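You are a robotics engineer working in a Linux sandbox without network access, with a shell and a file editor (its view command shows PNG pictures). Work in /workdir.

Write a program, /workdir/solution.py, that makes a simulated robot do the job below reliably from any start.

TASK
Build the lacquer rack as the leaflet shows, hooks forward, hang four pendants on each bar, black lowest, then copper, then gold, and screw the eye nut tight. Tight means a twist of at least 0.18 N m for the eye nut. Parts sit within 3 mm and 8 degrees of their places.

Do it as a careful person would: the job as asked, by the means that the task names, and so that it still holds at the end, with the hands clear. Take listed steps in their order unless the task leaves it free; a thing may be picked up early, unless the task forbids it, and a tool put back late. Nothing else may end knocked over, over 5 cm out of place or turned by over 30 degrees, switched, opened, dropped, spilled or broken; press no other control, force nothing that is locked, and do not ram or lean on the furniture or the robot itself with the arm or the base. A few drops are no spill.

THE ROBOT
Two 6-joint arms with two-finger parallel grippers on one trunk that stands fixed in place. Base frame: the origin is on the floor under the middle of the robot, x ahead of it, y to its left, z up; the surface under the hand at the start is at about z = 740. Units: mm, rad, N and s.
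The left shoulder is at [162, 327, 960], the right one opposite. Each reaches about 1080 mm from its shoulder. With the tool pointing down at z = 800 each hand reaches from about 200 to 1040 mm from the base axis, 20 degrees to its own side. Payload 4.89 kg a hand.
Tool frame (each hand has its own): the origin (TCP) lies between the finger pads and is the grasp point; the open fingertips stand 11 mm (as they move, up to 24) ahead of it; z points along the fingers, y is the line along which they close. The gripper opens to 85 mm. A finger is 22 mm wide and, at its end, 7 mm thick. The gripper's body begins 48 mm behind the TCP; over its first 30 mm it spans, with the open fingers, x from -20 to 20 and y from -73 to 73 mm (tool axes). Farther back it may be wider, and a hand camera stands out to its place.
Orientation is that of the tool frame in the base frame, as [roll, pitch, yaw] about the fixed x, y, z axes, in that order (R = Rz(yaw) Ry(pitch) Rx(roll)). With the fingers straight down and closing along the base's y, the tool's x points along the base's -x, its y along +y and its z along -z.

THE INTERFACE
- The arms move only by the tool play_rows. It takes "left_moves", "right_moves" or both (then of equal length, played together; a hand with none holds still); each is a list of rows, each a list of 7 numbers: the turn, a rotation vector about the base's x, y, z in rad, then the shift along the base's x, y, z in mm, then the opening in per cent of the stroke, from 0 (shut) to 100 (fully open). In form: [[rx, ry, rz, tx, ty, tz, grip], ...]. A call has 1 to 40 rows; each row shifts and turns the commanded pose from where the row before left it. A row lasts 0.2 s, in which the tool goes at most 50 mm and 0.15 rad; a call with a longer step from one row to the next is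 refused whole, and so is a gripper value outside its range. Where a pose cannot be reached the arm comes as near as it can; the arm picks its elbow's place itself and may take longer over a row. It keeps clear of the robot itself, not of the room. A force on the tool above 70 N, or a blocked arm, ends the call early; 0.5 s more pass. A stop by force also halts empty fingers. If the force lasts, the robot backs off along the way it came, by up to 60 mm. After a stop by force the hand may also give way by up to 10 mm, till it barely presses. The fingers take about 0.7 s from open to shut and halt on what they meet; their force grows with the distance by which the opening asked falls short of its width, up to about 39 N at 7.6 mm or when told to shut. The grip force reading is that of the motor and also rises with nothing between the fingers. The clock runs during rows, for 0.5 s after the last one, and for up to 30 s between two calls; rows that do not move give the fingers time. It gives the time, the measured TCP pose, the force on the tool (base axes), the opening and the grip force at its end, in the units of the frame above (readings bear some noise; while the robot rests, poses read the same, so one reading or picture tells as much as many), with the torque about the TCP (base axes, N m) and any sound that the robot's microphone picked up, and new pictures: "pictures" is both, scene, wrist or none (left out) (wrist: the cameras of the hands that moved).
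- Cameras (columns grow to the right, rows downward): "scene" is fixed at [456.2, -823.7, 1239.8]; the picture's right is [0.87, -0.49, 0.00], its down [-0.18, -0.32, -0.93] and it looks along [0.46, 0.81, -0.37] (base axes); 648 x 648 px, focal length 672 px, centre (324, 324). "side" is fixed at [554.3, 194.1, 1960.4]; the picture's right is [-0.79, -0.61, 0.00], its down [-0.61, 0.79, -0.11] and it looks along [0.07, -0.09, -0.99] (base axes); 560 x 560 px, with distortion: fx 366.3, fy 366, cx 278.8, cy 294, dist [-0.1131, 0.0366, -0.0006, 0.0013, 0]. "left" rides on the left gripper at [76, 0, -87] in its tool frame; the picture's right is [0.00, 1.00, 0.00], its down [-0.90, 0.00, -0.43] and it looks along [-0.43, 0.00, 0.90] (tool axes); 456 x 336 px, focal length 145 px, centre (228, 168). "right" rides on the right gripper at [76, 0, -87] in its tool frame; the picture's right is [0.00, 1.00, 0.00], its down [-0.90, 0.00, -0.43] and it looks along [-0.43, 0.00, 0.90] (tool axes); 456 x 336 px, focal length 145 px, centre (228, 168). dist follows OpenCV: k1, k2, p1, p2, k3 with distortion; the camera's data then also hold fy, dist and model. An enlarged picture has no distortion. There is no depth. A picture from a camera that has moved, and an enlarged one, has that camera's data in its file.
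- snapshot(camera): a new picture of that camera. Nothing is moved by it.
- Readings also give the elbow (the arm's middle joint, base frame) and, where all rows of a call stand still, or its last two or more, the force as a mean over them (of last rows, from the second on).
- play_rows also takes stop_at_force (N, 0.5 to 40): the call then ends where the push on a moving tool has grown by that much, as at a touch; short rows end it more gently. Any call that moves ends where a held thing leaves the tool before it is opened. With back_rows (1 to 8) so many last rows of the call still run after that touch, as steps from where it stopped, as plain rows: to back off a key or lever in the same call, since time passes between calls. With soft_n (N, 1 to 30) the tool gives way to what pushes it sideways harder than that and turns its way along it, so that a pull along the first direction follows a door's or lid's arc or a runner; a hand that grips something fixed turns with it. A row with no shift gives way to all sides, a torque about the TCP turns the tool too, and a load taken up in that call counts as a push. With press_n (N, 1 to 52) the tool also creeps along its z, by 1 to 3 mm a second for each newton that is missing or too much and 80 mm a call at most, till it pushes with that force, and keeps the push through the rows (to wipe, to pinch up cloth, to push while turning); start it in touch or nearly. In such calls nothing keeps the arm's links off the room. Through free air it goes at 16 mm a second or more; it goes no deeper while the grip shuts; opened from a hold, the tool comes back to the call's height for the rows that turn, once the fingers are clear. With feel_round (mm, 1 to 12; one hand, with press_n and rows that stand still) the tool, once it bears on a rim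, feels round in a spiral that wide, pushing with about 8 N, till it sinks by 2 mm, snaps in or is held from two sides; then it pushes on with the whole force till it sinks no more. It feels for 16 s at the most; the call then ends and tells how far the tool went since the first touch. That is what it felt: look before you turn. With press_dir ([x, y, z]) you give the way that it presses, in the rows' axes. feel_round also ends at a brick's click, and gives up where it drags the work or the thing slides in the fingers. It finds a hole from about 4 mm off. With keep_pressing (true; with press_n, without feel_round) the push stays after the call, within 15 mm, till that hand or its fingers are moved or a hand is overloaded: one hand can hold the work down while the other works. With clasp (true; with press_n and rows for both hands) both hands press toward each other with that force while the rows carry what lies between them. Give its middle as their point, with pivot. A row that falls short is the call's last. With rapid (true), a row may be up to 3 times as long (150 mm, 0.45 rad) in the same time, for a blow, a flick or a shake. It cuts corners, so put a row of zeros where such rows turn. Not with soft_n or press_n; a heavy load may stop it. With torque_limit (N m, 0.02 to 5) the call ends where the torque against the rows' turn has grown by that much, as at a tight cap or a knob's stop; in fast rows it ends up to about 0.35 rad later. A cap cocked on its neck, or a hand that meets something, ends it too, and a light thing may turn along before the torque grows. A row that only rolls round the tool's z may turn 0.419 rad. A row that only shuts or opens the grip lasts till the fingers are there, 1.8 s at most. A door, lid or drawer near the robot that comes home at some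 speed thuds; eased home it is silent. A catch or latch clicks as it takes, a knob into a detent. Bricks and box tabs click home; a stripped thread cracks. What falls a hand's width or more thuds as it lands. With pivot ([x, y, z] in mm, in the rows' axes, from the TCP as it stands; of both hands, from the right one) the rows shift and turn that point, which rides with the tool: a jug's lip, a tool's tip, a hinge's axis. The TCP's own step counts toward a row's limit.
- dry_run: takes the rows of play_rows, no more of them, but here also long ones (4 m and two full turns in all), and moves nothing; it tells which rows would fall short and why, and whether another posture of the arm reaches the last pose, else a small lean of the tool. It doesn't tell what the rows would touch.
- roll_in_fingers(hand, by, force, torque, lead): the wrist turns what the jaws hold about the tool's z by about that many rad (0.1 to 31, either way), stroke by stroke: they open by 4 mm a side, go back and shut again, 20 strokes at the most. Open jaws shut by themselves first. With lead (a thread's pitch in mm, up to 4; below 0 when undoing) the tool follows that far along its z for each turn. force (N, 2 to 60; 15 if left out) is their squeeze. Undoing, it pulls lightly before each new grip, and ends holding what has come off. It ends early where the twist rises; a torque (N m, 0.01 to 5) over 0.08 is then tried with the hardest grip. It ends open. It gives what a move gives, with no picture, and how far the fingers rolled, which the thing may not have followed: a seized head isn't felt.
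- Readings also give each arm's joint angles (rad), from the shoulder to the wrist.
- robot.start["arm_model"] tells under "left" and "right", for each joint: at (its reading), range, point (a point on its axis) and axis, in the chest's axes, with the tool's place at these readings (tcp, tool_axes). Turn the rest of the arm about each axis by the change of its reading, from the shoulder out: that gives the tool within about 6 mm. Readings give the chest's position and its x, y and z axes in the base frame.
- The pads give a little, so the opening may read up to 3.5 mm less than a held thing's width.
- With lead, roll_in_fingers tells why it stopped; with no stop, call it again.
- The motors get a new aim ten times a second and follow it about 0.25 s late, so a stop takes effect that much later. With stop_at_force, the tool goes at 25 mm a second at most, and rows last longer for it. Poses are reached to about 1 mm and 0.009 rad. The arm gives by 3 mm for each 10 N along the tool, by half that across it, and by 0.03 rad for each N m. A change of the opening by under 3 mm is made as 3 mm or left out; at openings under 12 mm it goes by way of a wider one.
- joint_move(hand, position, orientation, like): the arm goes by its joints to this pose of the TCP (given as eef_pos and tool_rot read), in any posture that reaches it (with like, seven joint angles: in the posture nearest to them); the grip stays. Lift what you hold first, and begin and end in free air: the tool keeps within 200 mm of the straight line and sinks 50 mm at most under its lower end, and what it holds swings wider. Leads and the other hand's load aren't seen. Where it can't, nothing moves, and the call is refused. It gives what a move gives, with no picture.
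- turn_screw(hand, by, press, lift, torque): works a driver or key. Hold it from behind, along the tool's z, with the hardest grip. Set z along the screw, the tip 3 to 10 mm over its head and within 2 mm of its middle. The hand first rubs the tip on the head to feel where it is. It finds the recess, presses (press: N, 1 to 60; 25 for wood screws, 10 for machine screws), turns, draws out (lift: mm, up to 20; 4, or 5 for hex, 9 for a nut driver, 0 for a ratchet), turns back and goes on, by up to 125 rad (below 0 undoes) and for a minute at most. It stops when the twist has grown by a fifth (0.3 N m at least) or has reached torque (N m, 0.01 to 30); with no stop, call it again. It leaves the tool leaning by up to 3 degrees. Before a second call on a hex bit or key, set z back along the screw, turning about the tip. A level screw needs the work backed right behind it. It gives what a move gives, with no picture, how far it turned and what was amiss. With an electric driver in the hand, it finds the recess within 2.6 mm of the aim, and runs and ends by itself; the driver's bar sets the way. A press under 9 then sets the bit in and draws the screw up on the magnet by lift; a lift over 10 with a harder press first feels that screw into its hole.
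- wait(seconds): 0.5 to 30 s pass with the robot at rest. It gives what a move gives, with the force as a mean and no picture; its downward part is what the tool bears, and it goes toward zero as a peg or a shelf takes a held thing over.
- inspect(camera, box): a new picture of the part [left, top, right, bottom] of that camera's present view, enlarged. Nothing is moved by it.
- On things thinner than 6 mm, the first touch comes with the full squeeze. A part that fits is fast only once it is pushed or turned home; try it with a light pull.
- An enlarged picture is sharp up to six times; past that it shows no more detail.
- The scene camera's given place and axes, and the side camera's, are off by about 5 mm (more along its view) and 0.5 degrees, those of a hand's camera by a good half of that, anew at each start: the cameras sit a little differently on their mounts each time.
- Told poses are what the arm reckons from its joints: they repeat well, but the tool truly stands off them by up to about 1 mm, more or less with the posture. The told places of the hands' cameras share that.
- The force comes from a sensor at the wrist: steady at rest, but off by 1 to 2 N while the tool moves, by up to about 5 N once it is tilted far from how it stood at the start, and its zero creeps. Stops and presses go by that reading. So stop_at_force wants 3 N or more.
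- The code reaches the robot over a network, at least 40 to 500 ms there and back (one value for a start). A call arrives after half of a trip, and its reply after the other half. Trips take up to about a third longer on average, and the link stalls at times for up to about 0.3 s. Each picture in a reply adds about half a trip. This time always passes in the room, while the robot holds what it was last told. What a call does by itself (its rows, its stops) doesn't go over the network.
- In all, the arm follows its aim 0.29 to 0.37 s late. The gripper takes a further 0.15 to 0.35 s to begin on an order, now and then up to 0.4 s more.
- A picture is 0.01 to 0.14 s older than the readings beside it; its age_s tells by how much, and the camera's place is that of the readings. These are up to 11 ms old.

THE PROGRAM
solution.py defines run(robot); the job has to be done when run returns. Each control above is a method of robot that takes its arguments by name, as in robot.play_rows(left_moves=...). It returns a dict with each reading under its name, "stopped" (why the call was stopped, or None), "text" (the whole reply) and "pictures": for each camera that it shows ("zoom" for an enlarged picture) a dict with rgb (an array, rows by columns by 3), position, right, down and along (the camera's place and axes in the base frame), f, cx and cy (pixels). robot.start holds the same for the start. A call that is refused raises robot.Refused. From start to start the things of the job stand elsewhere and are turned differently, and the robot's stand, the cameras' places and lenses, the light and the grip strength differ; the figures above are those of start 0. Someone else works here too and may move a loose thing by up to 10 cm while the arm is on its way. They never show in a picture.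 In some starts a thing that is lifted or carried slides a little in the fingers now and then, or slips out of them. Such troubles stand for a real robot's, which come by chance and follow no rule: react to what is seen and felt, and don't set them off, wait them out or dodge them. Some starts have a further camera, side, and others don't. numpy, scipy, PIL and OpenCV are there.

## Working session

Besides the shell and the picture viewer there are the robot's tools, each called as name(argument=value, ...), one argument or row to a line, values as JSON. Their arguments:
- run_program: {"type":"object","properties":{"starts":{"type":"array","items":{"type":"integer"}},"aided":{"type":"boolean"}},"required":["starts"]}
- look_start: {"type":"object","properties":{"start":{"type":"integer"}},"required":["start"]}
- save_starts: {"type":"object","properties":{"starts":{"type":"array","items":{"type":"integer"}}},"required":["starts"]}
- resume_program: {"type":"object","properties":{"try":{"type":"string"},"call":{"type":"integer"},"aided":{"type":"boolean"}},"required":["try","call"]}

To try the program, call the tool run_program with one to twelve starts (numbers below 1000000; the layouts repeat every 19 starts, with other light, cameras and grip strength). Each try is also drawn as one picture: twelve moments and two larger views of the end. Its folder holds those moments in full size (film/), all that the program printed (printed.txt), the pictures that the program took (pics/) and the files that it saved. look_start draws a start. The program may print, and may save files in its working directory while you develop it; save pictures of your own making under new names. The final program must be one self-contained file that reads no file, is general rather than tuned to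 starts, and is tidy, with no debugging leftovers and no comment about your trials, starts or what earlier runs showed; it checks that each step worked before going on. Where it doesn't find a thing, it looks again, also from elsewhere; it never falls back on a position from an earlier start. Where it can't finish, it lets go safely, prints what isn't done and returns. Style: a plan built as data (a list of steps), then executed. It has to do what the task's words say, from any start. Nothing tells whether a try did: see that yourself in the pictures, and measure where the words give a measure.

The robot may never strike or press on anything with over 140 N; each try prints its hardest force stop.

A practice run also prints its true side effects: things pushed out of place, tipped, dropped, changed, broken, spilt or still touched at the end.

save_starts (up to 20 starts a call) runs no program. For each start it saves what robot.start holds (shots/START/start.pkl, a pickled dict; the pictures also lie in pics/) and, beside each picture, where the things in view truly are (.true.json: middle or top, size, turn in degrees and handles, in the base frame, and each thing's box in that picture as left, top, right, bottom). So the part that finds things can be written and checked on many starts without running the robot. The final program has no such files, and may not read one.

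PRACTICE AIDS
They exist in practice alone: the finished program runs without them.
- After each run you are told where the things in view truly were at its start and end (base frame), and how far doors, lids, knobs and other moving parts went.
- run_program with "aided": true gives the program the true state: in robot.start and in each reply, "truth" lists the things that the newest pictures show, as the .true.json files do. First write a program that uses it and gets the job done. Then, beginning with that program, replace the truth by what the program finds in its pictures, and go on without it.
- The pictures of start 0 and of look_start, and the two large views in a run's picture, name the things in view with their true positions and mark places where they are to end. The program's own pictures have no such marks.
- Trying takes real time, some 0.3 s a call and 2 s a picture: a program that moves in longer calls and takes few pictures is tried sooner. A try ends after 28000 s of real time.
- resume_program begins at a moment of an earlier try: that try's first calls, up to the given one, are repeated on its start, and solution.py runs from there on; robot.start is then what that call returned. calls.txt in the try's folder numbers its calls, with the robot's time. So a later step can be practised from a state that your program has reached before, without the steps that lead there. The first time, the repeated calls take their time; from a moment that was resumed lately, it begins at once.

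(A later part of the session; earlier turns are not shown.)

```bash
cd /workdir; cat dev/src/60_moves.py dev/src/70_arm.py
```

```text
# ---------------------------------------------------------------- grips and moves

APPROACH = 75.0
LEAST_ROOM = 1.5
OWN_BENCH = 470.0   # how far to either side of the rack a part may be put down
STEEP_ENOUGH = -0.5   # the upward part of the fingers' direction, at most
FINISHED_RACK = Piece(box((-10, 35), (-140, 140), (0, POST_TOP))).skin(8.0)


@dataclass(eq=False)
class Grip:
    pose: Pose       # the tool in the thing's frame
    width: float     # of the thing between the pads, or None where it will turn as the fingers shut
    opening: float   # on the way in and out
    cost: float = 0.0
    sink: float = 0.0   # how much lower the fingertips feel for what the thing lies on


def grip_at(point, rotation, behind_tips, width, opening, cost=0.0, aside=0.0):
    """A grip that has a point of the thing some way behind the fingertips."""
    in_tool = vec(aside, 0, fingertip(width or 20) - behind_tips)
    return Grip(Pose(point - rotation @ in_tool, rotation), width, opening, cost)


def pinch(yaw, lean, roll):
    """A grip from any side on the nut as it lies. It takes the body, unless it leans and would close along the nut:
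    then the lowest corners of the pads take base and ring."""
    lying, R = RESTS["nut"][0].pose, tool(yaw, lean, roll)
    askew, corners = abs(wrap(2 * yaw)) / 2, lying @ SHAPES["nut"].corners
    cost, lengthwise = askew / 10 + lean / 25, lean and askew > 40
    if lengthwise:
        ends = corners[np.argsort(corners @ R[:, 1])[[0, -1]]]
        grip = grip_at((*ends.mean(0)[:2], 4.5), R, 2.5, None, 60, cost, -8 if roll else 8)
    else:
        x, y, z = lying @ vec(0, 0, 5.5)
        grip = grip_at((x, y, 23 if askew > 40 else z), R, 3 if lean else 9, None, 38 if askew < 20 else 46, cost)
    return replace(grip, pose=lying.inverse() @ grip.pose, sink=6.0 * lengthwise)


def disc_grip(spin, lean, roll, cost):
    """A grip across a pendant that stands; `lean` is from its face."""
    return grip_at((0, 0, 0), turn(X, spin) @ tool(180, lean, roll), 4.5, 50, 60, cost, 6 if roll else -6)


def rim_grip(spin, lean, roll, cost):
    """A grip across a pendant that lies flat, with the lowest corners of the pads."""
    corner = 0 if lean == 90 else -11 * math.cos(math.radians(roll))
    grip = grip_at(turn(X, spin) @ (0.7, 0, 1), turn(X, spin) @ tool(180, lean, roll), 0, 50, 60, cost, corner)
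    return replace(grip, sink=6.0)


ROLLS = (0, 180)
# For each kind: the grips that can fit it to the rack, then in levels those that can bring it to where the former work.
GRIPS = {
    "foot": [[grip_at((0, 0, 70), tool(yaw, lean), 10, width, 36, width - 8 + (lean - 40) / 4)
              for yaw, width in ((90, 8), (-90, 8), (0, 16), (180, 16)) for lean in (40, 48)]],
    "sleeve": [[grip_at((0, 0, 36), tool(0, lean, roll), depth, 26, 42, cost)
                for lean, roll, depth, cost in ((40, 0, 10, 0), (48, 0, 10, 2), (54, 180, 10, 4), (48, 0, 3, 5), (56, 0, 4, 5))],
               [grip_at((0, 0, 36), tool(0, lean, roll), 6 - (lean == 70), 26, 38, abs(wrap(4 * lean)) / 80)
                for lean in (0, 20, 40, 54, 70, 90) for roll in ROLLS]],
    "bar": [[grip_at((0, 0, 14.5), tool(yaw, 40), 6.5, 22, 38) for yaw in (90, -90)],
            [grip_at((0, 0, 12), tool(yaw, lean, roll), 4.5 if lean else 9, 22, 36, lean / 20)
             for yaw in (90, -90) for lean in (0, 20, 40) for roll in ROLLS] +
            [grip_at((18, y, 9.5), tool(180, lean), 0, 5, 21, 5 + abs(lean - 35) / 4) for y in HOOKS[:2] for lean in (25, 35, 42)],
            [grip_at((17, y, 8.5), tool(180, lean, roll), 0, 5, 21) for y in HOOKS[:2] for lean in (135, 142) for roll in ROLLS]],
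    "pendant": [[disc_grip(0, *how) for how in ((15, 0, 0), (24, 0, 3), (8, 0, 4), (17, 180, 5), (6, 180, 6), (-8, 180, 7))] +
                [disc_grip(spin, lean, 0, 6 + abs(spin) / 10) for spin in (-24, -12, 12, 24) for lean in (15, 24)] +
                [rim_grip(spin, lean, 0, 6 + abs(spin) / 10 + (60 - lean) / 10) for spin in (0, -20, 20) for lean in (60, 50)],
                [grip(spin, lean, 0, abs(spin) / 10) for spin in (0, -8, 8)
                 for grip, lean in ((disc_grip, 15), (disc_grip, 30), (rim_grip, 48), (rim_grip, 42))],
                [disc_grip(spin, lean, roll, 1 + roll / 90) for spin in range(0, 360, 10)
                 for lean, roll in ((15, 0), (24, 0), (40, 0), (60, 0), (10, 180))] +
                [rim_grip(spin, lean, roll, 2 + (90 - lean) / 10) for spin in range(0, 360, 20)
                 for lean, roll in ((90, 0), (70, 0), (70, 180), (52, 0))]],
    "nut": [[grip_at((0, 0, 4.5), tool(90), 0, 26, 44)],
            [grip_at((0, 0, 5), tool(0, 65.6, 180), 4, 26, 46), grip_at((0, 0, 5), tool(0, 56.6), 4, 26, 46, 2)] +
            [grip_at((0, 0, 4 + lean / 6), tool(90, lean, roll), 0, 26, 44, lean / 20) for lean in (0, 20, 40) for roll in ROLLS],
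            [pinch(*how) for how in itertools.product(range(0, 360, 15), (0, 25, 33, 38, 42, 52), ROLLS)]],
}
LIFT, SLOT_LIFT, FOOT_LIFT = 20.0, 55.0, 12.0
RAKE_OPENING = 14.0


def backed(pose, distance):
    return pose + -distance * pose.R[:, 2]


def most_tip(kind, rest):
    """How far from a rest a thing may be let go, and still fall into it."""
    return {"nut": 13.0, "pendant": 65.0 * abs(rest[2, 0])}.get(kind, 0.0)


def suits(kind, grip, R):
    """Whether the fingers come from above, with a grip on a thing that is turned so."""
    return any((R @ twin.R @ grip.pose.R)[2, 2] <= STEEP_ENOUGH for twin in TWINS[kind])


def way_in(kind, seat):
    """The poses through which a thing comes to its seat in the rack."""
    if kind == "pendant":
        hole = ((75, 15), (44, 14.5), (33, 13), (21, 4), (20.5, -2.5))
        return [seat @ Pose(vec(forward, 0, height - EYE_HEIGHT) - HUNG) for forward, height in hole]
    return [seat + (FOOT_LIFT if kind == "foot" else TABLE + STUD_TOP + 4 - seat.p[2]) * Z, seat]


def way_out(kind, pose):
    """Where the hand goes when it has let go of a thing in the rack."""
    if kind == "pendant":
        return pose + (20 * Z - 50 * unit(pose.R[:, 2] * (1, 1, 0)))
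    return backed(pose, APPROACH)


@dataclass(eq=False)
class Move:
    thing: Thing
    hand: str
    grip: Grip
    twin: Pose           # the turn of the thing's frame that the grip refers to
    lift: float          # how far it goes straight up at first
    score: float
    target: Pose = None  # where the thing is to go
    origin: Pose = None  # where it was gripped
    held: Pose = None    # the thing in the tool's frame, once it is gripped


def strain(hand, pose):
    """A cost for postures near the arm's limits."""
    joints = arm_posture(hand, pose)[0]
    return 3 * ramp(np.minimum(joints - JOINT_LOW, JOINT_HIGH - joints), 0.5, 0).max()


class Planner:
    """Chooses hand, grip and target for one thing."""

    def __init__(self, world, thing, seat=None, rack_finished=False):
        self.world, self.thing, self.kind, self.site = world, thing, thing.kind, world.site
        self.seat = seat or thing.kind == "bar" and self.site @ Pose((PLATE_TOP + SLEEVE_LENGTH) * Z)
        self.lift = SLOT_LIFT if world.slot_of(thing) else FOOT_LIFT if thing.kind == "foot" else LIFT
        self.fitting, extra = {}, [self.site @ FINISHED_RACK] * rack_finished
        self.spaces = {hand: Space(world, hand, home(OTHER[hand]), thing, extra) for hand in HANDS}

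    def later(self):
        return Planner(self.world, self.thing, rack_finished=True)

    def pick_room(self, hand, grip, pose):
        """The room for gripping the thing at a pose, or for leaving it there."""
        at, space = pose @ grip.pose, self.spaces[hand]
        if at.R[2, 2] > STEEP_ENOUGH:
            return BLOCKED
        room = space.room(at, grip.width or 20)
        if room >= LEAST_ROOM:
            room = min(room, space.along([backed(at, APPROACH), at], grip.opening))
        if room >= LEAST_ROOM:
            room = space.room(at + self.lift * Z, grip.width or 20, limit=room)
        return room

    def picks(self, grips, pose):
        for hand, grip, twin in itertools.product(HANDS, grips, TWINS[self.kind]):
            room = self.pick_room(hand, grip, pose @ twin)
            if room >= LEAST_ROOM:
                score = min(room, 12) - grip.cost - strain(hand, pose @ twin @ grip.pose)
                yield Move(self.thing, hand, grip, twin, self.lift, score - (SIDE[hand] * pose.p[1] < 0))

    def best_picks(self, grips):
        return sorted(self.picks(grips, self.thing.pose), key=lambda move: -move.score)

    def is_boxed_in(self):
        return not any(self.best_picks(grips) for grips in GRIPS[self.kind])

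    def seatings(self, hand, grip):
        """Scores and poses of the ways to bring the thing to its seat with a grip."""
        space, seat = self.spaces[hand], self.seat
        for twin in SPINS if self.kind in ("sleeve", "nut") else SPINS[:1]:
            sliding = [self.thing.pose + FOOT_LIFT * Z] if self.kind == "foot" else []
            poses = [pose @ twin @ grip.pose for pose in sliding + way_in(self.kind, seat)]
            room = space.along(poses, grip.width)
            if room >= LEAST_ROOM:
                room = min(room, space.along([way_out(self.kind, poses[-1]), poses[-1]], grip.opening))
            if room >= LEAST_ROOM:
                facing = abs(wrap(np.degrees(chart(hand, poses[0])[5])))
                yield min(room, 12) - max(strain(hand, pose) for pose in poses) - facing / 60, seat @ twin

    def direct(self):
        """The best move that takes the thing from where it is to its seat, or None."""
        moves, seatings = [], {}
        for move in self.best_picks(GRIPS[self.kind][0]):
            key = move.hand, move.grip
            if key not in seatings:
                seatings[key] = max(self.seatings(move.hand, move.grip), key=lambda pair: pair[0], default=None)
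                if seatings[key]:
                    score, target = seatings[key]
                    way = np.linalg.norm((target.p - self.thing.pose.p)[:2])
                    moves.append(replace(move, score=move.score + score - way / 80, target=target))
        return max(moves, key=lambda move: move.score, default=None)

    def free_places(self, lie, avoid):
        """Poses on free bench that the work doesn't need, for the thing as it is turned in `lie`, the nearest first."""
        taken = [thing.pose @ thing.shape.skin for thing in self.world.things if thing is not self.thing]
        taken += [stand.pose @ Piece(STAND_AREA).skin(8.0) for stand in self.world.all("stand")]
        taken += [piece.skin(8.0) for piece in self.world.work_space.pieces]
        taken = np.vstack(taken + [thing.pose.p + Piece(turned((100, 0), (100, 9))).skin(8.0) for thing in avoid])
        away = cKDTree(thin_out(taken[:, :2], 5.0)).query(FLOOR[..., :2], distance_upper_bound=100)[0]
        away = np.minimum(away, self.world.elbow_room - 20)
        outline_ = thin_out((self.thing.shape.skin @ lie.T)[:, :2], 10.0)
        middles = FLOOR[::4, ::4][((away > 30) & (np.abs(FLOOR[..., 1] - self.site.p[1]) < OWN_BENCH))[::4, ::4]]
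        places = []
        for yaw in range(0, 360, 30):
            cells = (middles[:, None, :2] + outline_ @ turn(Z, yaw)[:2, :2].T - FLOOR[0, 0, :2]) / (3 * CELL)
            room = ndimage.map_coordinates(away, np.moveaxis(cells, -1, 0), order=0).min(1)
            cost = np.linalg.norm(middles - self.thing.pose.p, axis=1) + abs(wrap(yaw)) / 3 - 4 * np.minimum(room, 50)
            places += [(c, Pose(middle, turn(Z, yaw) @ lie)) for c, middle, r in zip(cost, middles, room) if r > 24]
        return [pose for _, pose in sorted(places, key=lambda pair: pair[0])]

    def resting(self, pose, grip=None):
        """The pose raised or lowered till the thing, or else a finger, comes down on the bench."""
        lowest = (pose @ self.thing.shape.corners)[:, 2].min()
        if grip:
            lowest = min(lowest, (pose @ grip.pose @ hand_shape(round(grip.width or 20)).corners)[:, 2].min() - 1)
        return pose + (TABLE - lowest) * Z

    def fits(self, hand, grip):
        """Whether a hand can bring the thing to its seat with a grip, as far as that is known."""
        if (hand, grip) not in self.fitting:
            self.fitting[hand, grip] = not self.seat or any(self.seatings(hand, grip))
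        return self.fitting[hand, grip]

    def useful(self, level, R):
        """The grips of a level that may serve when the thing is turned so."""
        return [grip for grip in GRIPS[self.kind][level]
                if suits(self.kind, grip, R) and (level or any(self.fits(hand, grip) for hand in HANDS))]

    def handy(self, pose, level=0, least=8):
        """Whether a grip of a level will work well on the thing at a pose, however far the rack has grown."""
        grips = self.useful(level, pose.R)
        allowance = all(grip.cost >= 4 for grip in grips)
        return any(pick.score + pick.grip.cost * allowance > least and (level or self.fits(pick.hand, pick.grip))
                   for pick in self.later.picks(grips, pose))

    def lies(self, move, level):
        """The turns in which a move can leave the thing for a grip of a level, each with the turn that it then takes."""
        rests = [levelled(self.kind, self.thing.pose @ move.twin).R] * (self.kind != "pendant")
        for rest, twin in itertools.product(RESTS[self.kind], TWINS[self.kind][:2]):
            if rest.level and all(angle((rest.pose @ twin).R[2], R[2]) > 20 for R in rests):
                rests.append((rest.pose @ twin).R)
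        for rest in rests:
            along = rest @ move.grip.pose.R[:, 2]
            lie = turn(np.cross(along, -Z) + 1e-9, np.clip(angle(along, -Z) - 45, 0, most_tip(self.kind, rest))) @ rest
            if (lie @ move.grip.pose.R)[2, 2] <= STEEP_ENOUGH and self.useful(level, rest):
                yield lie, rest

    def relocation(self, level, avoid=(), snug=False):
        """A move with grips of a level to a free place, far from some things, where the level before works; or None.

        A snug one may brush the clutter on its way to the thing."""
        picks = (Planner(self.world.pared, self.thing) if snug else self).best_picks(GRIPS[self.kind][level])
        for move in [move for move in picks if move in [other for other in picks if other.hand == move.hand][:3]]:
            for lie, rest in self.lies(move, level - 1):
                for place in self.free_places(lie, avoid)[:1500]:
                    target = self.resting(place, move.grip)
                    if arm_posture(move.hand, target @ move.grip.pose, slack=-0.2) is None:
                        continue
                    settled = self.resting(Pose(target.p, target.R @ lie.T @ rest))
                    if self.pick_room(move.hand, move.grip, target) >= 7 and self.handy(settled, level - 1):
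                        return replace(move, target=target)
        return None

    def rakes(self):
        """Poses of the hand that have the edge of the fingertips down behind the thing, each with the way that it faces."""
        corners, middle = self.thing.pose @ self.thing.shape.corners, self.thing.middle
        ground = vec(*middle[:2], corners[:, 2].min() + 1)
        for yaw, lean, roll in itertools.product(range(0, 360, 10), (20, 30, 40, 55), ROLLS):
            ahead = turn(Z, yaw) @ X
            beyond = ((corners - ground) @ (ahead + math.tan(math.radians(lean)) * Z)).max() + 5
            rake = grip_at(ground + beyond * ahead, tool(yaw, lean, roll), 0, RAKE_OPENING, RAKE_OPENING, beyond / 10, -11 if roll else 11)
            yield replace(rake, pose=self.thing.pose.inverse() @ rake.pose), ahead

    def raking(self):
        """A move that draws the thing over the bench into the open, or None."""
        pose, moves = self.thing.pose, []
        for (rake, ahead), hand in itertools.product(self.rakes(), HANDS):
            at, space, room = pose @ rake.pose, self.spaces[hand], self.pick_room(hand, rake, pose)
            for veer in (0, -20, 20) if room >= LEAST_ROOM else ():
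                least = room
                for shift in np.outer(np.arange(15, 170, 15), turn(Z, veer) @ -ahead):
                    least = space.room(at + shift, RAKE_OPENING, limit=least)
                    if least < LEAST_ROOM or space.distance(self.thing.shape, pose + shift + 3 * Z, 1.0) <= 0:
                        break
                    end = self.resting(pose + shift)
                    is_free = self.world.free_round(end.p[None])[0] > 25 and space.distance(self.thing.shape, end, 5.0) >= 5
                    if is_free and np.linalg.norm(shift) > 30:
                        gain = min(space.tall.query(end.p + 40 * Z)[0], 110) - np.linalg.norm(shift) / 20 - abs(veer) / 4
                        moves.append(Move(self.thing, hand, rake, Pose(), self.lift, 2 * least + gain - rake.cost, end))
        moves.sort(key=lambda move: -move.score)
        return next((move for move in moves if self.pick_room(move.hand, move.grip, Pose((*move.target.p[:2], pose.p[2]), pose.R)) >= LEAST_ROOM), None)


# ---------------------------------------------------------------- the arms in motion

STROKE = 85.0
FINE_PIXEL, COARSE_PIXEL = 0.3, 0.42   # mm; the shapes aren't known any better, least of all a pendant's toothed rim


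class Trouble(Exception):
    """A step didn't go as it should; it is tried again after a new look."""


class Replan(Exception):
    """A thing lies otherwise than was thought; the step is planned anew."""


class Arm:
    """One arm with its gripper and camera."""

    def __init__(self, robot, hand, readings):
        self.robot, self.hand, self.readings = robot, hand, readings
        self.lens = robot.start["pictures"][hand]
        self.opening, self.mount, self.calibration, self.bench = STROKE, NOMINAL_MOUNT, 0.0, None

    @property
    def pose(self):
        turned_by = Rotation.from_euler("xyz", self.readings[f"{self.hand}_tool_rot"])
        return Pose(self.readings[f"{self.hand}_eef_pos"], turned_by.as_matrix())

    @property
    def gap(self):
        return self.readings[f"{self.hand}_finger_gap"]

    def call(self, control, **arguments):
        """Runs a control of the robot and tells why it stopped, if it did."""
        try:
            reply = getattr(self.robot, control)(**arguments)
        except self.robot.Refused as refusal:
            raise Trouble(f"{control} was refused: {refusal}") from None
        self.readings.update(reply)
        if any(words in (reply["stopped"] or "") for words in ("left the tool", "blocked")):
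            raise Trouble(reply["stopped"])
        return reply["stopped"]

    def row(self, step=np.zeros(6)):
        return [*map(float, step[3:]), *map(float, step[:3]), min(100.0, 100 * self.opening / STROKE)]

    def rows(self, poses, pace=1.0, pause=True):
        """Rows that lead through poses on straight stretches."""
        rows, here = [], self.pose
        for pose in poses:
            a, b = chart(self.hand, here), chart(self.hand, pose)
            for place in np.linspace(a, b, int(rows_between(a, b) / pace) + 2)[1:]:
                rows.append(self.row(here.step_to(unchart(place))))
                here = unchart(place)
            rows += [self.row()] * pause
        return rows

    def play(self, rows, **options):
        for first in range(0, len(rows), 40):
            if stopped := self.call("play_rows", **{f"{self.hand}_moves": rows[first:first + 40]}, **options):
                return stopped
        return None

    def go(self, poses, pace=1.0):
        """Moves through free air."""
        for way in poses, poses[-1:]:
            if stopped := self.play(self.rows(way, pace)):
                raise Trouble(f"the {self.hand} hand didn't get there: {stopped}")
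            if np.linalg.norm(self.pose.p - poses[-1].p) < 8:
                return
        raise Trouble(f"the {self.hand} hand doesn't reach that far")

    def feel(self, poses, force, pace=0.25):
        """Moves gently, up to a touch."""
        return self.play(self.rows(poses, pace, pause=False), stop_at_force=force)

    def press(self, force, **options):
        """Creeps on till the tool pushes with a force."""
        return self.play([self.row()] * 5, press_n=force, **options)

    def set_opening(self, opening):
        self.opening = opening
        self.play([self.row()])

    def enlarge(self, box_):
        return self.robot.inspect(camera=self.hand, box=[int(round(edge)) for edge in box_])["pictures"]["zoom"]

    def view(self, box_):
        return View(self.enlarge(box_), self.pose @ self.mount, self.pose, self.gap, self.bench)

    def look(self, points, margin=12.0, pixel=FINE_PIXEL):
        """A view that is enlarged round some points."""
        local = (self.pose @ self.mount).inverse() @ points
        depth = np.maximum(local[:, 2:], 20)
        pixels = np.vstack([(local[:, :2] + side * margin) / depth for side in (-1, 1)])
        pixels = np.clip(pixels * self.lens["f"] + (self.lens["cx"], self.lens["cy"]), 0, PICTURE_SIZE)
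        finest = min(6.0, np.median(depth) / pixel / self.lens["f"])
        size = PICTURE_SIZE * min(1.0, max(1 / finest, *(np.ptp(pixels, axis=0) / PICTURE_SIZE)))
        corner = np.clip((pixels.min(0) + pixels.max(0) - size) / 2, 0, PICTURE_SIZE - size)
        return self.view([*corner, *(corner + size)])

    def look_at(self, thing, margin):
        return self.look(thing.pose @ thing.shape.corners, margin, COARSE_PIXEL if thing.kind == "pendant" else FINE_PIXEL)

    def calibrate(self):
        """Finds the camera's place on the hand; the fingers must be open."""
        mount, quality = calibrate_mount(self.enlarge((114, 140, 342, 308)))
        if quality > self.calibration:
            self.mount, self.calibration = mount, quality
```

```bash
cd /workdir; sed -n 1,300p dev/src/80_job.py
```

```text
# ---------------------------------------------------------------- the job

TIGHT = 0.28
TRIES = 12
# How far a thing may be from its seat and still count as seated, in the form of `freedoms`.
PLAY = {"sleeve": dict(x=1.5, y=1.5, z=1.5), "bar": dict(x=0.7, y=0.7, z=1.5, rx=1, rz=1),
        "pendant": dict(x=1.5, y=1.5, z=2.5, rx=2, ry=3, rz=4), "nut": dict(x=0.7, y=0.7, z=3)}


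class Job:
    """Carries out the steps of the plan."""

    def __init__(self, robot):
        readings = dict(robot.start)
        self.arms = {hand: Arm(robot, hand, readings) for hand in HANDS}
        self.world, self.surveys = World(), 0
        self.carrying = None   # the move whose thing is in a hand
        self.begun = {}        # kind and colour for each seat to which a thing has been taken
        self.tight = False

    # ------------------------------------------------ getting about

    def space(self, hand, without=None):
        return Space(self.world, hand, self.arms[OTHER[hand]].pose, without)

    def travel(self, arm, goal, opening=None, first=(), move=None):
        """Takes a free way to a pose after some fixed first poses, with the thing of a move in the hand or empty.

        Where the only way brushes the clutter, the hand feels its way along it."""
        gap = arm.gap if opening is None else opening
        load, start = move and Load(move.thing.shape, move.held), (arm.pose, *first)[-1]
        for world, margin in (self.world, TRAVEL_ROOM), (self.world, TRAVEL_ROOM / 3), (self.world.pared, TRAVEL_ROOM):
            space = Space(world, arm.hand, self.arms[OTHER[arm.hand]].pose, move and move.thing)
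            if way := space.route(start, goal, gap, load, margin):
                break
        else:
            raise Trouble(f"there is no free way for the {arm.hand} hand")
        if opening is not None:
            arm.opening = opening
        if world is self.world:
            arm.go([*first, *way])
        elif arm.feel([*first, *way], 12):
            raise Trouble(f"the {arm.hand} hand has met something")

    def park(self, hand):
        arm = self.arms[hand]
        if np.linalg.norm(arm.pose.p - home(hand).p) > 15:
            try:
                self.travel(arm, home(hand))
            except Trouble:
                self.back_out(arm)
                self.travel(arm, home(hand))

    def back_out(self, arm):
        """Feels a way out for a hand that has no planned one."""
        space, here = self.space(arm.hand), arm.pose
        shifts = [80 * (Z + X), 80 * (Z + SIDE[arm.hand] * Y), 120 * Z, -100 * here.R[:, 2]]
        arm.feel([here + max(shifts, key=lambda shift: space.along([here + shift / 4, here + shift], arm.gap))], 10)

    def move_both(self, poses):
        rows = {hand: self.arms[hand].rows([poses[hand]]) for hand in HANDS}
        length = max(map(len, rows.values()))
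        moves = {f"{hand}_moves": rows[hand] + [self.arms[hand].row()] * (length - len(rows[hand])) for hand in HANDS}
        if stopped := self.arms["left"].call("play_rows", **moves):
            raise Trouble(f"the hands didn't get to their lookouts: {stopped}")

    # ------------------------------------------------ looking

    def survey(self):
        """Views of the whole bench by both hands, from other places each time."""
        shift = LOOKOUT_SHIFTS[self.surveys % len(LOOKOUT_SHIFTS)]
        self.surveys += 1
        views = {hand: [] for hand in HANDS}
        for arm in self.arms.values():
            arm.opening = STROKE
        for place in LOOKOUTS:
            self.move_both({hand: lookout(hand, place, shift) for hand in HANDS})
            for hand, arm in self.arms.items():
                if arm.calibration < 0.75:
                    arm.calibrate()
                views[hand].append(arm.view((85, 0, 370, 210)))
        for place in LOOKOUTS[-2], LOOKOUTS[0]:
            self.move_both({hand: lookout(hand, place) for hand in HANDS})
        for hand, arm in self.arms.items():
            arm.bench = bench_colour(views[hand])
            for view in views[hand]:
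                view.camera, view.bench = view.hand_pose @ arm.mount, arm.bench
        return views["left"] + views["right"]

    def see_resting(self, arm, thing, spread=3.0):
        """Measures a thing that rests on the bench or in its slot, and tells whether it is there."""
        in_slot, others = self.world.slot_of(thing), self.world.around(thing)
        free = slot_freedoms(thing.pose) if in_slot else resting_freedoms(thing.kind, thing.pose, spread)
        views = [arm.look_at(thing, 10 + 2 * spread)]
        found = fit(thing.shape, thing.colour, thing.pose, views, free, others)
        if thing.kind == "pendant" and not in_slot:
            found = clearly_best(found, best_spin(views, thing.kind, thing.colour, found.pose, free / 2, others))
        if found.match >= FAIR_MATCH:
            thing.pose = levelled("nut", found.pose) if thing.kind == "nut" else found.pose
        return found.match >= (POOR_MATCH if thing.kind == "pendant" else FAIR_MATCH)

    def see_held(self, move):
        """Measures where a thing sits between the fingers now; it may have slid."""
        arm, thing = self.arms[move.hand], move.thing
        if not self.holds(move):
            raise Trouble(f"the {thing.name} has left the fingers")
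        thing.pose = arm.pose @ move.held
        views, others = [arm.look_at(thing, 16)], self.world.around(thing)
        free = sliding = freedoms(arm.pose.R, x=1.5, z=1.5, ry=2.5)
        if thing.kind in ROUND_AXIS:
            free = np.vstack([free, freedoms(thing.pose.R, **{"r" + ROUND_AXIS[thing.kind]: 3})])
        found = clearly_best(*(fit(thing.shape, thing.colour, thing.pose, views, scale * free, others) for scale in (1, 3)))
        if thing.kind == "pendant":
            found = clearly_best(found, best_spin(views, thing.kind, thing.colour, found.pose, sliding, others))
        if found.match >= POOR_MATCH:
            thing.pose, move.held = found.pose, arm.pose.inverse() @ found.pose

    def see_post(self, arm, thing):
        """How far the post's top stands from where it is believed to be."""
        foot = self.world.foot
        view = arm.look(foot.pose @ box((-8, 8), (-8, 8), (POST_TOP - 25, STUD_TOP)))
        others = [(other.shape, other.pose) for other in {thing, *self.world.rack} - {foot}]
        across = unit(np.cross(Z, foot.pose.p - view.camera.p))
        free = np.array([np.r_[1.5 * across, 0, 0, 0], np.r_[0.7 * Z, 0, 0, 0]])
        found = fit(SHAPES["post"], "steel", foot.pose, [view], free, others)
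        return (found.pose.p - foot.pose.p) * (1, 1, 0) * (found.match > 0.25)

    def see_seated(self, thing, seat, views, least):
        """Enters a thing in the rack if the views show it at a seat, and takes it off if they show it gone."""
        pose = self.world.foot.pose @ seat
        fitter = functools.partial(best_spin, views, "nut", "gold", pose) if thing.kind == "nut" else \
            functools.partial(fit, thing.shape, thing.colour, pose, views)
        thing.pose = pose
        found = fitter(freedoms(pose.R, **PLAY[thing.kind]), self.world.around(thing))
        thing.sure = found.match >= least or bool(thing.seat) and found.count < 40
        thing.pose, thing.seat = (found.pose, seat) if thing.sure else (pose, None)
        return thing.sure

    def examine(self, suspect):
        """Enters a thing as it lies, if one is seen at a suspect's place or can be made out from there."""
        for _ in range(3):
            thing = self.world.identify(self.view_round(suspect), suspect)
            if thing is None:
                break
            if np.linalg.norm(thing.middle - suspect.middle) < 35:
                self.world.things.append(thing)
                return True
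            suspect = thing
        return False

    def look_for(self, part, views):
        """Examines the places where a missing part may be, those first that have been searched least."""
        world = self.world
        suspects = world.suspects(views, *part)
        for _ in range(min(len(suspects), 8)):
            suspect = min(suspects, key=world.searches)
            if self.examine(suspect):
                world.map_clutter(views)
                if part not in world.lacking():
                    return
            world.searched.append(suspect)

    def view_round(self, suspect):
        """Close views of a suspect's place from three sides."""
        world, place = self.world, vec(*suspect.middle[:2], TABLE + 22)
        others, choices = world.around(suspect), {hand: [] for hand in HANDS}
        for hand in HANDS:
            space = Space(world, hand, home(OTHER[hand]))
            for yaw, lean, distance in itertools.product(range(-150, 151, 30), (0, 15, 35), (110, 180)):
                pose = backed(Pose(place, tool(yaw, lean)), distance)
                if space.room(pose, STROKE) >= TRAVEL_ROOM:
                    eye = (pose @ NOMINAL_MOUNT).p
                    hidden = np.any([shape.hides(at, eye, place + circle(15, count=6)) for shape, at in others] + [[False] * 6], 0)
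                    choices[hand].append((60 * hidden.mean() + lean / 3 + distance / 8 + abs(yaw) / 20, eye - place, pose))
        hand = max(HANDS, key=lambda hand: sum(cost < 45 for cost, *_ in choices[hand]) + 0.01 * len(choices[hand]))
        arm, views = self.arms[hand], []
        self.park(OTHER[hand])
        for _ in range(3 if choices[hand] else 0):
            rays = [view.camera.p - place for view in views]
            *_, pose = min(choices[hand], key=lambda choice: choice[0] - min([45] + [angle(choice[1], ray) for ray in rays]))
            self.travel(arm, pose, STROKE)
            views.append(arm.look(np.vstack([place + circle(85), suspect.pose @ suspect.shape.corners])))
        return views

    def measure_rack(self, spread=2.0):
        """Measures the foot and its post from both sides."""
        foot, whole, close = self.world.foot, [], []
        for hand in sorted(HANDS, key=lambda hand: np.linalg.norm(self.arms[hand].pose.p - foot.pose.p)):
            arm, top = self.arms[hand], foot.pose @ box((-8, 8), (-8, 8), (POST_TOP - 30, STUD_TOP))
            self.park(OTHER[hand])
            self.travel(arm, backed(Pose(top.mean(0) + 45 * Z, tool(-45 * SIDE[hand], 30)), 70), 60)
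            whole.append(arm.look(foot.pose @ foot.shape.corners, 10 + 2 * spread))
            close.append(arm.look(top, 10 + 2 * spread))
        stack = [(thing.shape, thing.pose) for thing in self.world.rack if thing is not foot]
        found = fit(foot.shape, foot.colour, foot.pose, whole, freedoms(x=spread, y=spread, rz=spread / 2), stack)
        post = fit(SHAPES["post"], "steel", found.pose, close, freedoms(x=1, y=1), stack)
        if found.match < 0.5:
            raise Trouble("the foot isn't where it should be")
        self.world.shift_rack(post.pose if post.match > 0.25 else found.pose)

    def view_rack(self):
        """A view of the whole rack by each hand, from the side."""
        foot, views = self.world.foot.pose, []
        for hand in HANDS:
            arm, space = self.arms[hand], Space(self.world, hand, home(OTHER[hand]))
            yaws = sorted(range(-30, 100, 10), key=lambda yaw: abs(yaw - 45) / 100 - abs(turn(Z, -SIDE[hand] * yaw)[:, 0] @ foot.R[:, 0]))
            poses = [Pose(foot.p + turn(Z, -SIDE[hand] * yaw) @ (-120, 0, 270), tool(-SIDE[hand] * yaw, 45)) for yaw in yaws]
            if pose := next((pose for pose in poses if space.room(pose, STROKE) >= TRAVEL_ROOM), None):
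                self.park(OTHER[hand])
                self.travel(arm, pose, STROKE)
                views.append(arm.look(foot @ box((0, 20), (-140, 140), (PLATE_TOP, STUD_TOP))))
        return views

    def see_rack(self):
        """Looks at the seats where a thing may have come off, or on unchecked, and names what isn't there."""
        gone, views = [], self.view_rack() if self.begun else []
        for seat, (kind, colour) in self.begun.items():
            known = next((thing for thing in self.world.rack if thing.seat is seat), None)
            if not known or kind == "pendant" or kind == "nut" and not self.tight:
                thing = known or Thing(kind, colour, seat)
                if not self.see_seated(thing, seat, views, FAIR_MATCH):
                    gone.append(thing.name)
                elif not known:
                    self.world.things.append(thing)
        return gone

    # ------------------------------------------------ picking up and putting down

    def holds(self, move):
        gap, width = self.arms[move.hand].gap, move.grip.width
        return abs(gap - width) < 3.5 if width else gap > 4

    def approach(self, move):
        """Brings the hand before a thing and measures it. Gives the tool's pose for the grip."""
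        arm, thing = self.arms[move.hand], move.thing
        self.park(OTHER[move.hand])
        thing.pose, thing.sure = thing.pose @ move.twin, False
        planned = thing.pose
        self.travel(arm, backed(planned @ move.grip.pose, APPROACH), move.grip.opening)
        if not self.see_resting(arm, thing):
            raise Trouble(f"the {thing.name} isn't where it was")
        if thing.kind == "pendant" and angle(planned.R[:, 2], thing.pose.R[:, 2]) > 15:
            thing.sure = True
            raise Replan
        return thing.pose @ move.grip.pose

    def pick(self, move):
        arm, thing, grip = self.arms[move.hand], move.thing, move.grip
        at = self.approach(move)
        for way in [backed(at, APPROACH - 25), at], [at]:
            arm.feel(way + [at + -grip.sink * Z] * bool(grip.sink), 10)
            if arrived := np.linalg.norm(arm.pose.p - at.p) < 2.5 + grip.sink:
                arm.set_opening(0)
                break
        if not arrived or not self.holds(move):
            arm.set_opening(grip.opening)
            arm.go([backed(at, APPROACH)], 0.5)
            raise Trouble(f"the fingers missed the {thing.name}" if arrived else f"something is in the way at the {thing.name}")
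        move.held = grip.pose.inverse() + (at.p - arm.pose.p) @ at.R * (1, 0, 1)
        move.origin, self.carrying = thing.pose, move

    def carry(self, move, pose):
        arm = self.arms[move.hand]
        lift = max(0.0, move.origin.p[2] + move.lift - (arm.pose @ move.held).p[2])
        self.travel(arm, pose @ move.held.inverse(), first=[arm.pose + lift * Z] * bool(lift), move=move)

    def let_go(self, move):
        arm = self.arms[move.hand]
        move.thing.pose = arm.pose @ move.held
        arm.set_opening(move.grip.opening)
        self.carrying = None

    def set_down(self, move, pose):
        """Carries a thing to a pose on the bench or in a slot, and leaves it there."""
        arm, at = self.arms[move.hand], pose @ move.held.inverse()
        self.carry(move, pose + move.lift * Z)
        arm.feel([at + -1.5 * Z], 10)
        if arm.pose.p[2] > at.p[2] + 8:
            arm.press(8, feel_round=4, press_dir=[0, 0, -1])
        arm.go([arm.pose + 0.7 * Z])
        self.let_go(move)
        arm.go([backed(arm.pose, APPROACH)])

    def rake(self, move):
        """Sets the fingertips down behind a thing and draws it over the bench."""
        arm, at = self.arms[move.hand], self.approach(move)
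        arm.feel([backed(at, APPROACH - 25), at, at + -6 * Z], 5)
        if arm.pose.p[2] > at.p[2] + 3:
            arm.go([backed(at, APPROACH)], 0.5)
            raise Trouble(f"the fingers don't get behind the {move.thing.name}")
        way = (move.target.p - move.thing.pose.p) * (1, 1, 0)
        arm.play(arm.rows([arm.pose + way + 5 * unit(way)], 0.12), press_n=4, press_dir=[0, 0, -1])
        arm.go([backed(arm.pose + 3 * (Z - unit(way)), APPROACH)], 0.5)

    def see_moved(self, move):
        """Measures a thing that has been left on the bench."""
        arm, thing = self.arms[move.hand], move.thing
        thing.pose = move.target
```

```bash
cd /workdir; sed -n 301,600p dev/src/80_job.py
```

```text
        self.world.settle(thing)
        thing.sure = thing.kind != "nut" and self.see_resting(arm, thing, 4)
        if not thing.sure:
            self.world.things.remove(thing)
            if not self.examine(thing):
                raise Trouble(f"the {thing.name} didn't stay where it was put")

    def bring_nearer(self, things, seat=None):
        """Moves one of some things, or else what blocks it, to a free place where it is easier to take, if that can be done."""
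        middles = cKDTree([thing.middle for thing in things])
        beside = [other for other in self.world.loose if other not in things and not self.world.slot_of(other)
                  and middles.query(other.pose @ other.shape.skin)[0].min() < 100]
        for group, goal, avoid, snug in (things, seat, (), False), (beside, None, things, False), (things, seat, (), True):
            for level, thing in itertools.product((1, 2), sorted(group, key=lambda thing: thing.pose.p[0])):
                if level < len(GRIPS[thing.kind]) and (move := Planner(self.world, thing, goal).relocation(level, avoid, snug)):
                    self.pick(move)
                    self.set_down(move, move.target)
                    self.see_moved(move)
                    return True
        for thing in things:
            planner = Planner(self.world, thing)
            if move := not self.world.slot_of(thing) and planner.is_boxed_in() and planner.raking():
                self.rake(move)
                self.see_moved(move)
                return True
        return False

    # ------------------------------------------------ fitting things to the rack

    def aim(self, move, aside):
        """Brings a thing near the stud and measures both. Gives the tool's poses over the stud and at the seat."""
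        over, seat = way_in(move.thing.kind, move.target)
        self.carry(move, over + aside)
        self.see_held(move)
        shift = self.see_post(self.arms[move.hand], move.thing)
        return (over + shift) @ move.held.inverse(), (seat + shift) @ move.held.inverse()

    def thread(self, move):
        """Slides a sleeve or a bar down the post, or else takes it up again and tells so."""
        arm, thing = self.arms[move.hand], move.thing
        over, seat = self.aim(move, move.target.R @ (-24, 0, 6) if thing.kind == "bar" else 3 * Z)
        arm.go([over + 2 * Z], 0.4)
        here = over
        for _ in range(3):
            arm.feel([here, Pose((*here.p[:2], seat.p[2] - 3), here.R)], 15)
            if arm.pose.p[2] < min(seat.p[2] + 9, over.p[2] - 24):
                self.let_go(move)
                arm.go([way_out(thing.kind, arm.pose)])
                return True
            if arm.pose.p[2] > over.p[2] - 28:
                arm.press(10, feel_round=4, press_dir=[0, 0, -1])
            here = arm.pose + -Z
        arm.go([Pose((*arm.pose.p[:2], over.p[2] + 20), arm.pose.R)], 0.2)
        return False

    def hang(self, move):
        """Hangs a pendant on its hook, or else backs off and tells so."""
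        arm, foot = self.arms[move.hand], self.world.foot.pose
        bar = min((bar for bar in self.world.rack if bar.kind == "bar"), key=lambda bar: abs(bar.pose.p[2] - move.target.p[2]))
        bar.pose = foot @ bar.seat
        hook = bar.pose.inverse() @ move.target
        self.carry(move, way_in("pendant", move.target)[0])
        self.see_held(move)
        view = arm.look(bar.pose @ hook @ box((-25, 15), (-90, 90), (10, 26)))
        found = fit(bar.shape, bar.colour, bar.pose, [view], freedoms(bar.pose.R, rx=1.5, rz=0.5, y=0.5), self.world.around(bar))
        if found.match >= FAIR_MATCH:
            bar.pose = found.pose
        path = [pose @ move.held.inverse() for pose in way_in("pendant", Pose((bar.pose @ hook).p, move.target.R))]
        askew = angle(move.thing.pose.R[:, 2], Z)
        if askew > 35 or askew > 10 and self.space(move.hand, move.thing).along(path, move.grip.width) < 0:
            move.origin = move.origin @ Pose(R=move.target.R.T @ move.thing.pose.R)
            raise Trouble(f"the {move.thing.name} sits askew in the fingers")
        arm.feel(path[askew <= 10:], 8, 0.12)
        if np.linalg.norm(arm.pose.p - path[-1].p) > 5:
            arm.go([pose for pose in path[:0:-1] if pose.p[2] > arm.pose.p[2]] + path[:1], 0.2)
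            return False
        self.let_go(move)
        arm.go([way_out("pendant", arm.pose)], 0.6)
        return True

    def screw(self, move):
        """Sets the nut on the stud and turns it down, or else takes it up again and tells so."""
        arm = self.arms[move.hand]
        over, _ = self.aim(move, 4 * Z - 16 * (move.target @ move.held.inverse()).R[:, 0])
        arm.go([over + -2 * Z], 0.3)
        arm.press(8, feel_round=4)
        if arm.pose.p[2] > over.p[2] - 7:
            arm.go([over + 10 * Z], 0.3)
            return False
        self.wind(move)
        return True

    def wind(self, move):
        """Turns the nut till the twist rises, and lets it go."""
        arm, self.carrying = self.arms[move.hand], None
        for _ in range(8):
            if stopped := arm.call("roll_in_fingers", hand=move.hand, by=31, lead=1, torque=TIGHT, force=20):
                break
        self.let_go(move)
        self.tight = "twist" in (stopped or "") and move.thing.pose.p[2] < move.target.p[2] + 3
        arm.go([backed(arm.pose, APPROACH)])

    # ------------------------------------------------ steps

    def withdraw(self):
        """Puts back what a hand still holds, and takes both hands to where they wait."""
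        if move := self.carrying:
            self.arms[move.hand].set_opening(0)
            if self.holds(move) and move.thing.kind != "foot":
                with contextlib.suppress(Trouble):
                    self.set_down(move, move.origin)
                    move.thing.sure = bool(self.world.slot_of(move.thing))
            if self.carrying:
                self.let_go(move)
        for hand in HANDS:
            self.park(hand)
        return True

    def take_stock(self):
        """Empties the hands and finds out where everything is."""
        world = self.world
        if self.surveys:
            self.withdraw()
        views = self.survey()
        if world.is_read:
            world.follow_foot(views)
            if world.rack:
                self.measure_rack(3)
                self.see_rack()
            world.review(views)
            world.map_clutter(views)
        else:
            world.read(views)
            if world.lacking():
                views += self.survey()
                world.read(views)
            if not world.is_read:
                raise Trouble("the foot or the stands aren't in sight")
        for part in world.lacking():
            self.look_for(part, views)
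        return True

    def clear_site(self):
        space = self.world.work_space
        in_the_way = [thing for thing in self.world.loose if space.distance(thing.pose @ thing.shape.skin) < 8]
        return not (in_the_way and self.bring_nearer(in_the_way))

    def fetch_foot(self):
        """Slides the foot to the site. It is heavy, so it is held low on its post and hardly leaves the bench."""
        foot, site = self.world.foot, self.world.site
        if np.linalg.norm(foot.pose.p - site.p) < 35:
            if not foot.seat:
                self.measure_rack(8)
            foot.seat, foot.sure = Pose(), True
            return True
        move = Planner(self.world, foot, site).direct()
        if move is None:
            raise Trouble("no grip on the foot is free")
        self.pick(move)
        arm, lift = self.arms[move.hand], move.lift * Z
        there = arm.pose + (site.p - foot.pose.p)
        if stopped := arm.play(arm.rows([arm.pose + lift, there + lift], 0.17)):
            raise Trouble(f"the foot doesn't come along: {stopped}")
        arm.feel([Pose((*arm.pose.p[:2], there.p[2]), arm.pose.R)], 20)
        self.let_go(move)
        foot.pose = Pose((*foot.pose.p[:2], TABLE), site.R)
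        arm.go([backed(arm.pose, APPROACH)])
        return False

    def lay_out(self):
        """Brings the parts nearer that an arm couldn't reach past the growing rack."""
        far = [thing for thing in self.world.loose if thing.kind in ("bar", "nut")
               and not Planner(self.world, thing).handy(thing.pose, least=6)]
        return not (far and self.bring_nearer(far))

    def fit_part(self, kind, colour, seat):
        if any(thing.seat is seat for thing in self.world.things):
            return True
        loose = [thing for thing in self.world.loose if (thing.kind, thing.colour) == (kind, colour)]
        if not loose:
            raise Trouble(f"no loose {kind} is in sight")
        moves = [move for thing in loose if (move := Planner(self.world, thing, self.world.foot.pose @ seat).direct())]
        if not moves:
            if not self.bring_nearer(loose, self.world.foot.pose @ seat):
                for thing in loose:
                    thing.sure = False
                raise Trouble(f"no grip on the {loose[0].name} is free")
            return False
        move = max(moves, key=lambda move: move.score)
        thing, fitter = move.thing, {"sleeve": self.thread, "bar": self.thread, "pendant": self.hang, "nut": self.screw}[kind]
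        self.pick(move)
        self.begun[seat] = kind, colour
        if not any(fitter(move) for _ in range(3)):
            raise Trouble(f"the {thing.name} doesn't go on")
        if self.tight:
            thing.seat, thing.sure = seat, True
        elif not self.see_seated(thing, seat, [self.arms[move.hand].look_at(thing, 20)], POOR_MATCH):
            raise Trouble(f"the {thing.name} isn't seen in its place")
        return True

    def tighten(self):
        """Takes the nut on the stud again if it hasn't come tight yet."""
        if self.tight:
            return True
        nut = next(thing for thing in self.world.rack if thing.kind == "nut")
        picks = Planner(self.world, nut).best_picks(GRIPS["nut"][0])
        if not picks:
            raise Trouble("no grip on the nut is free")
        move = replace(picks[0], target=self.world.foot.pose @ nut.seat)
        self.pick(move)
        self.wind(move)
        if not self.tight:
            raise Trouble("the nut hasn't come tight")
        return True

    def check_rack(self):
        if gone := self.see_rack():
            raise Trouble(f"not seen on the rack: {', '.join(gone)}")
        return True


@dataclass(eq=False)
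class Step:
    what: str
    action: object     # a method of Job; it tells whether the step is done, or has only come nearer
    arguments: tuple = ()
    needed: bool = True   # false for a step that only makes later ones easier


def make_plan():
    plan = [Step("find the parts", Job.take_stock),
            Step("clear the foot's way", Job.clear_site, needed=False),
            Step("slide the foot within reach", Job.fetch_foot),
            Step("clear the bench round the foot", Job.clear_site, needed=False)]
    height = PLATE_TOP
    for tier, colour in enumerate(("black", "copper", "gold"), 1):
        plan.append(Step("lay the far parts within reach", Job.lay_out, needed=False))
        plan.append(Step(f"sleeve {tier}", Job.fit_part, ("sleeve", "white", Pose(height * Z))))
        height += SLEEVE_LENGTH
        plan.append(Step(f"bar {tier}", Job.fit_part, ("bar", "green", Pose(height * Z))))
        plan += [Step(f"{colour} pendant {number}", Job.fit_part, ("pendant", colour, Pose(HUNG + (0, y, height))))
                 for number, y in enumerate(HOOKS, 1)]
        height += HUB_HEIGHT
    return plan + [Step("eye nut", Job.fit_part, ("nut", "gold", Pose(height * Z))), Step("tighten the nut", Job.tighten),
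                   Step("check the rack", Job.check_rack), Step("hands clear", Job.withdraw)]


def carry_out(job, plan):
    """Works through the plan, from its top again after any trouble, and gives the steps that stay undone."""
    tries, position = collections.Counter(), 0
    while position < len(plan):
        step = plan[position]
        if tries[step] >= TRIES and step.needed:
            with contextlib.suppress(Trouble):
                job.withdraw()
            break
        try:
            if tries[step] >= TRIES or step.action(job, *step.arguments):
                position += 1
                continue
        except Replan:
            pass
        except (Trouble, ValueError, LookupError) as trouble:
            print(f"{step.what}: {trouble}")
            position = 0
        tries[step] += 1
    return plan[position:]


def run(robot):
    undone = carry_out(Job(robot), make_plan())
    print("Not done: " + ", ".join(step.what for step in undone) if undone else "The rack is built.")
```

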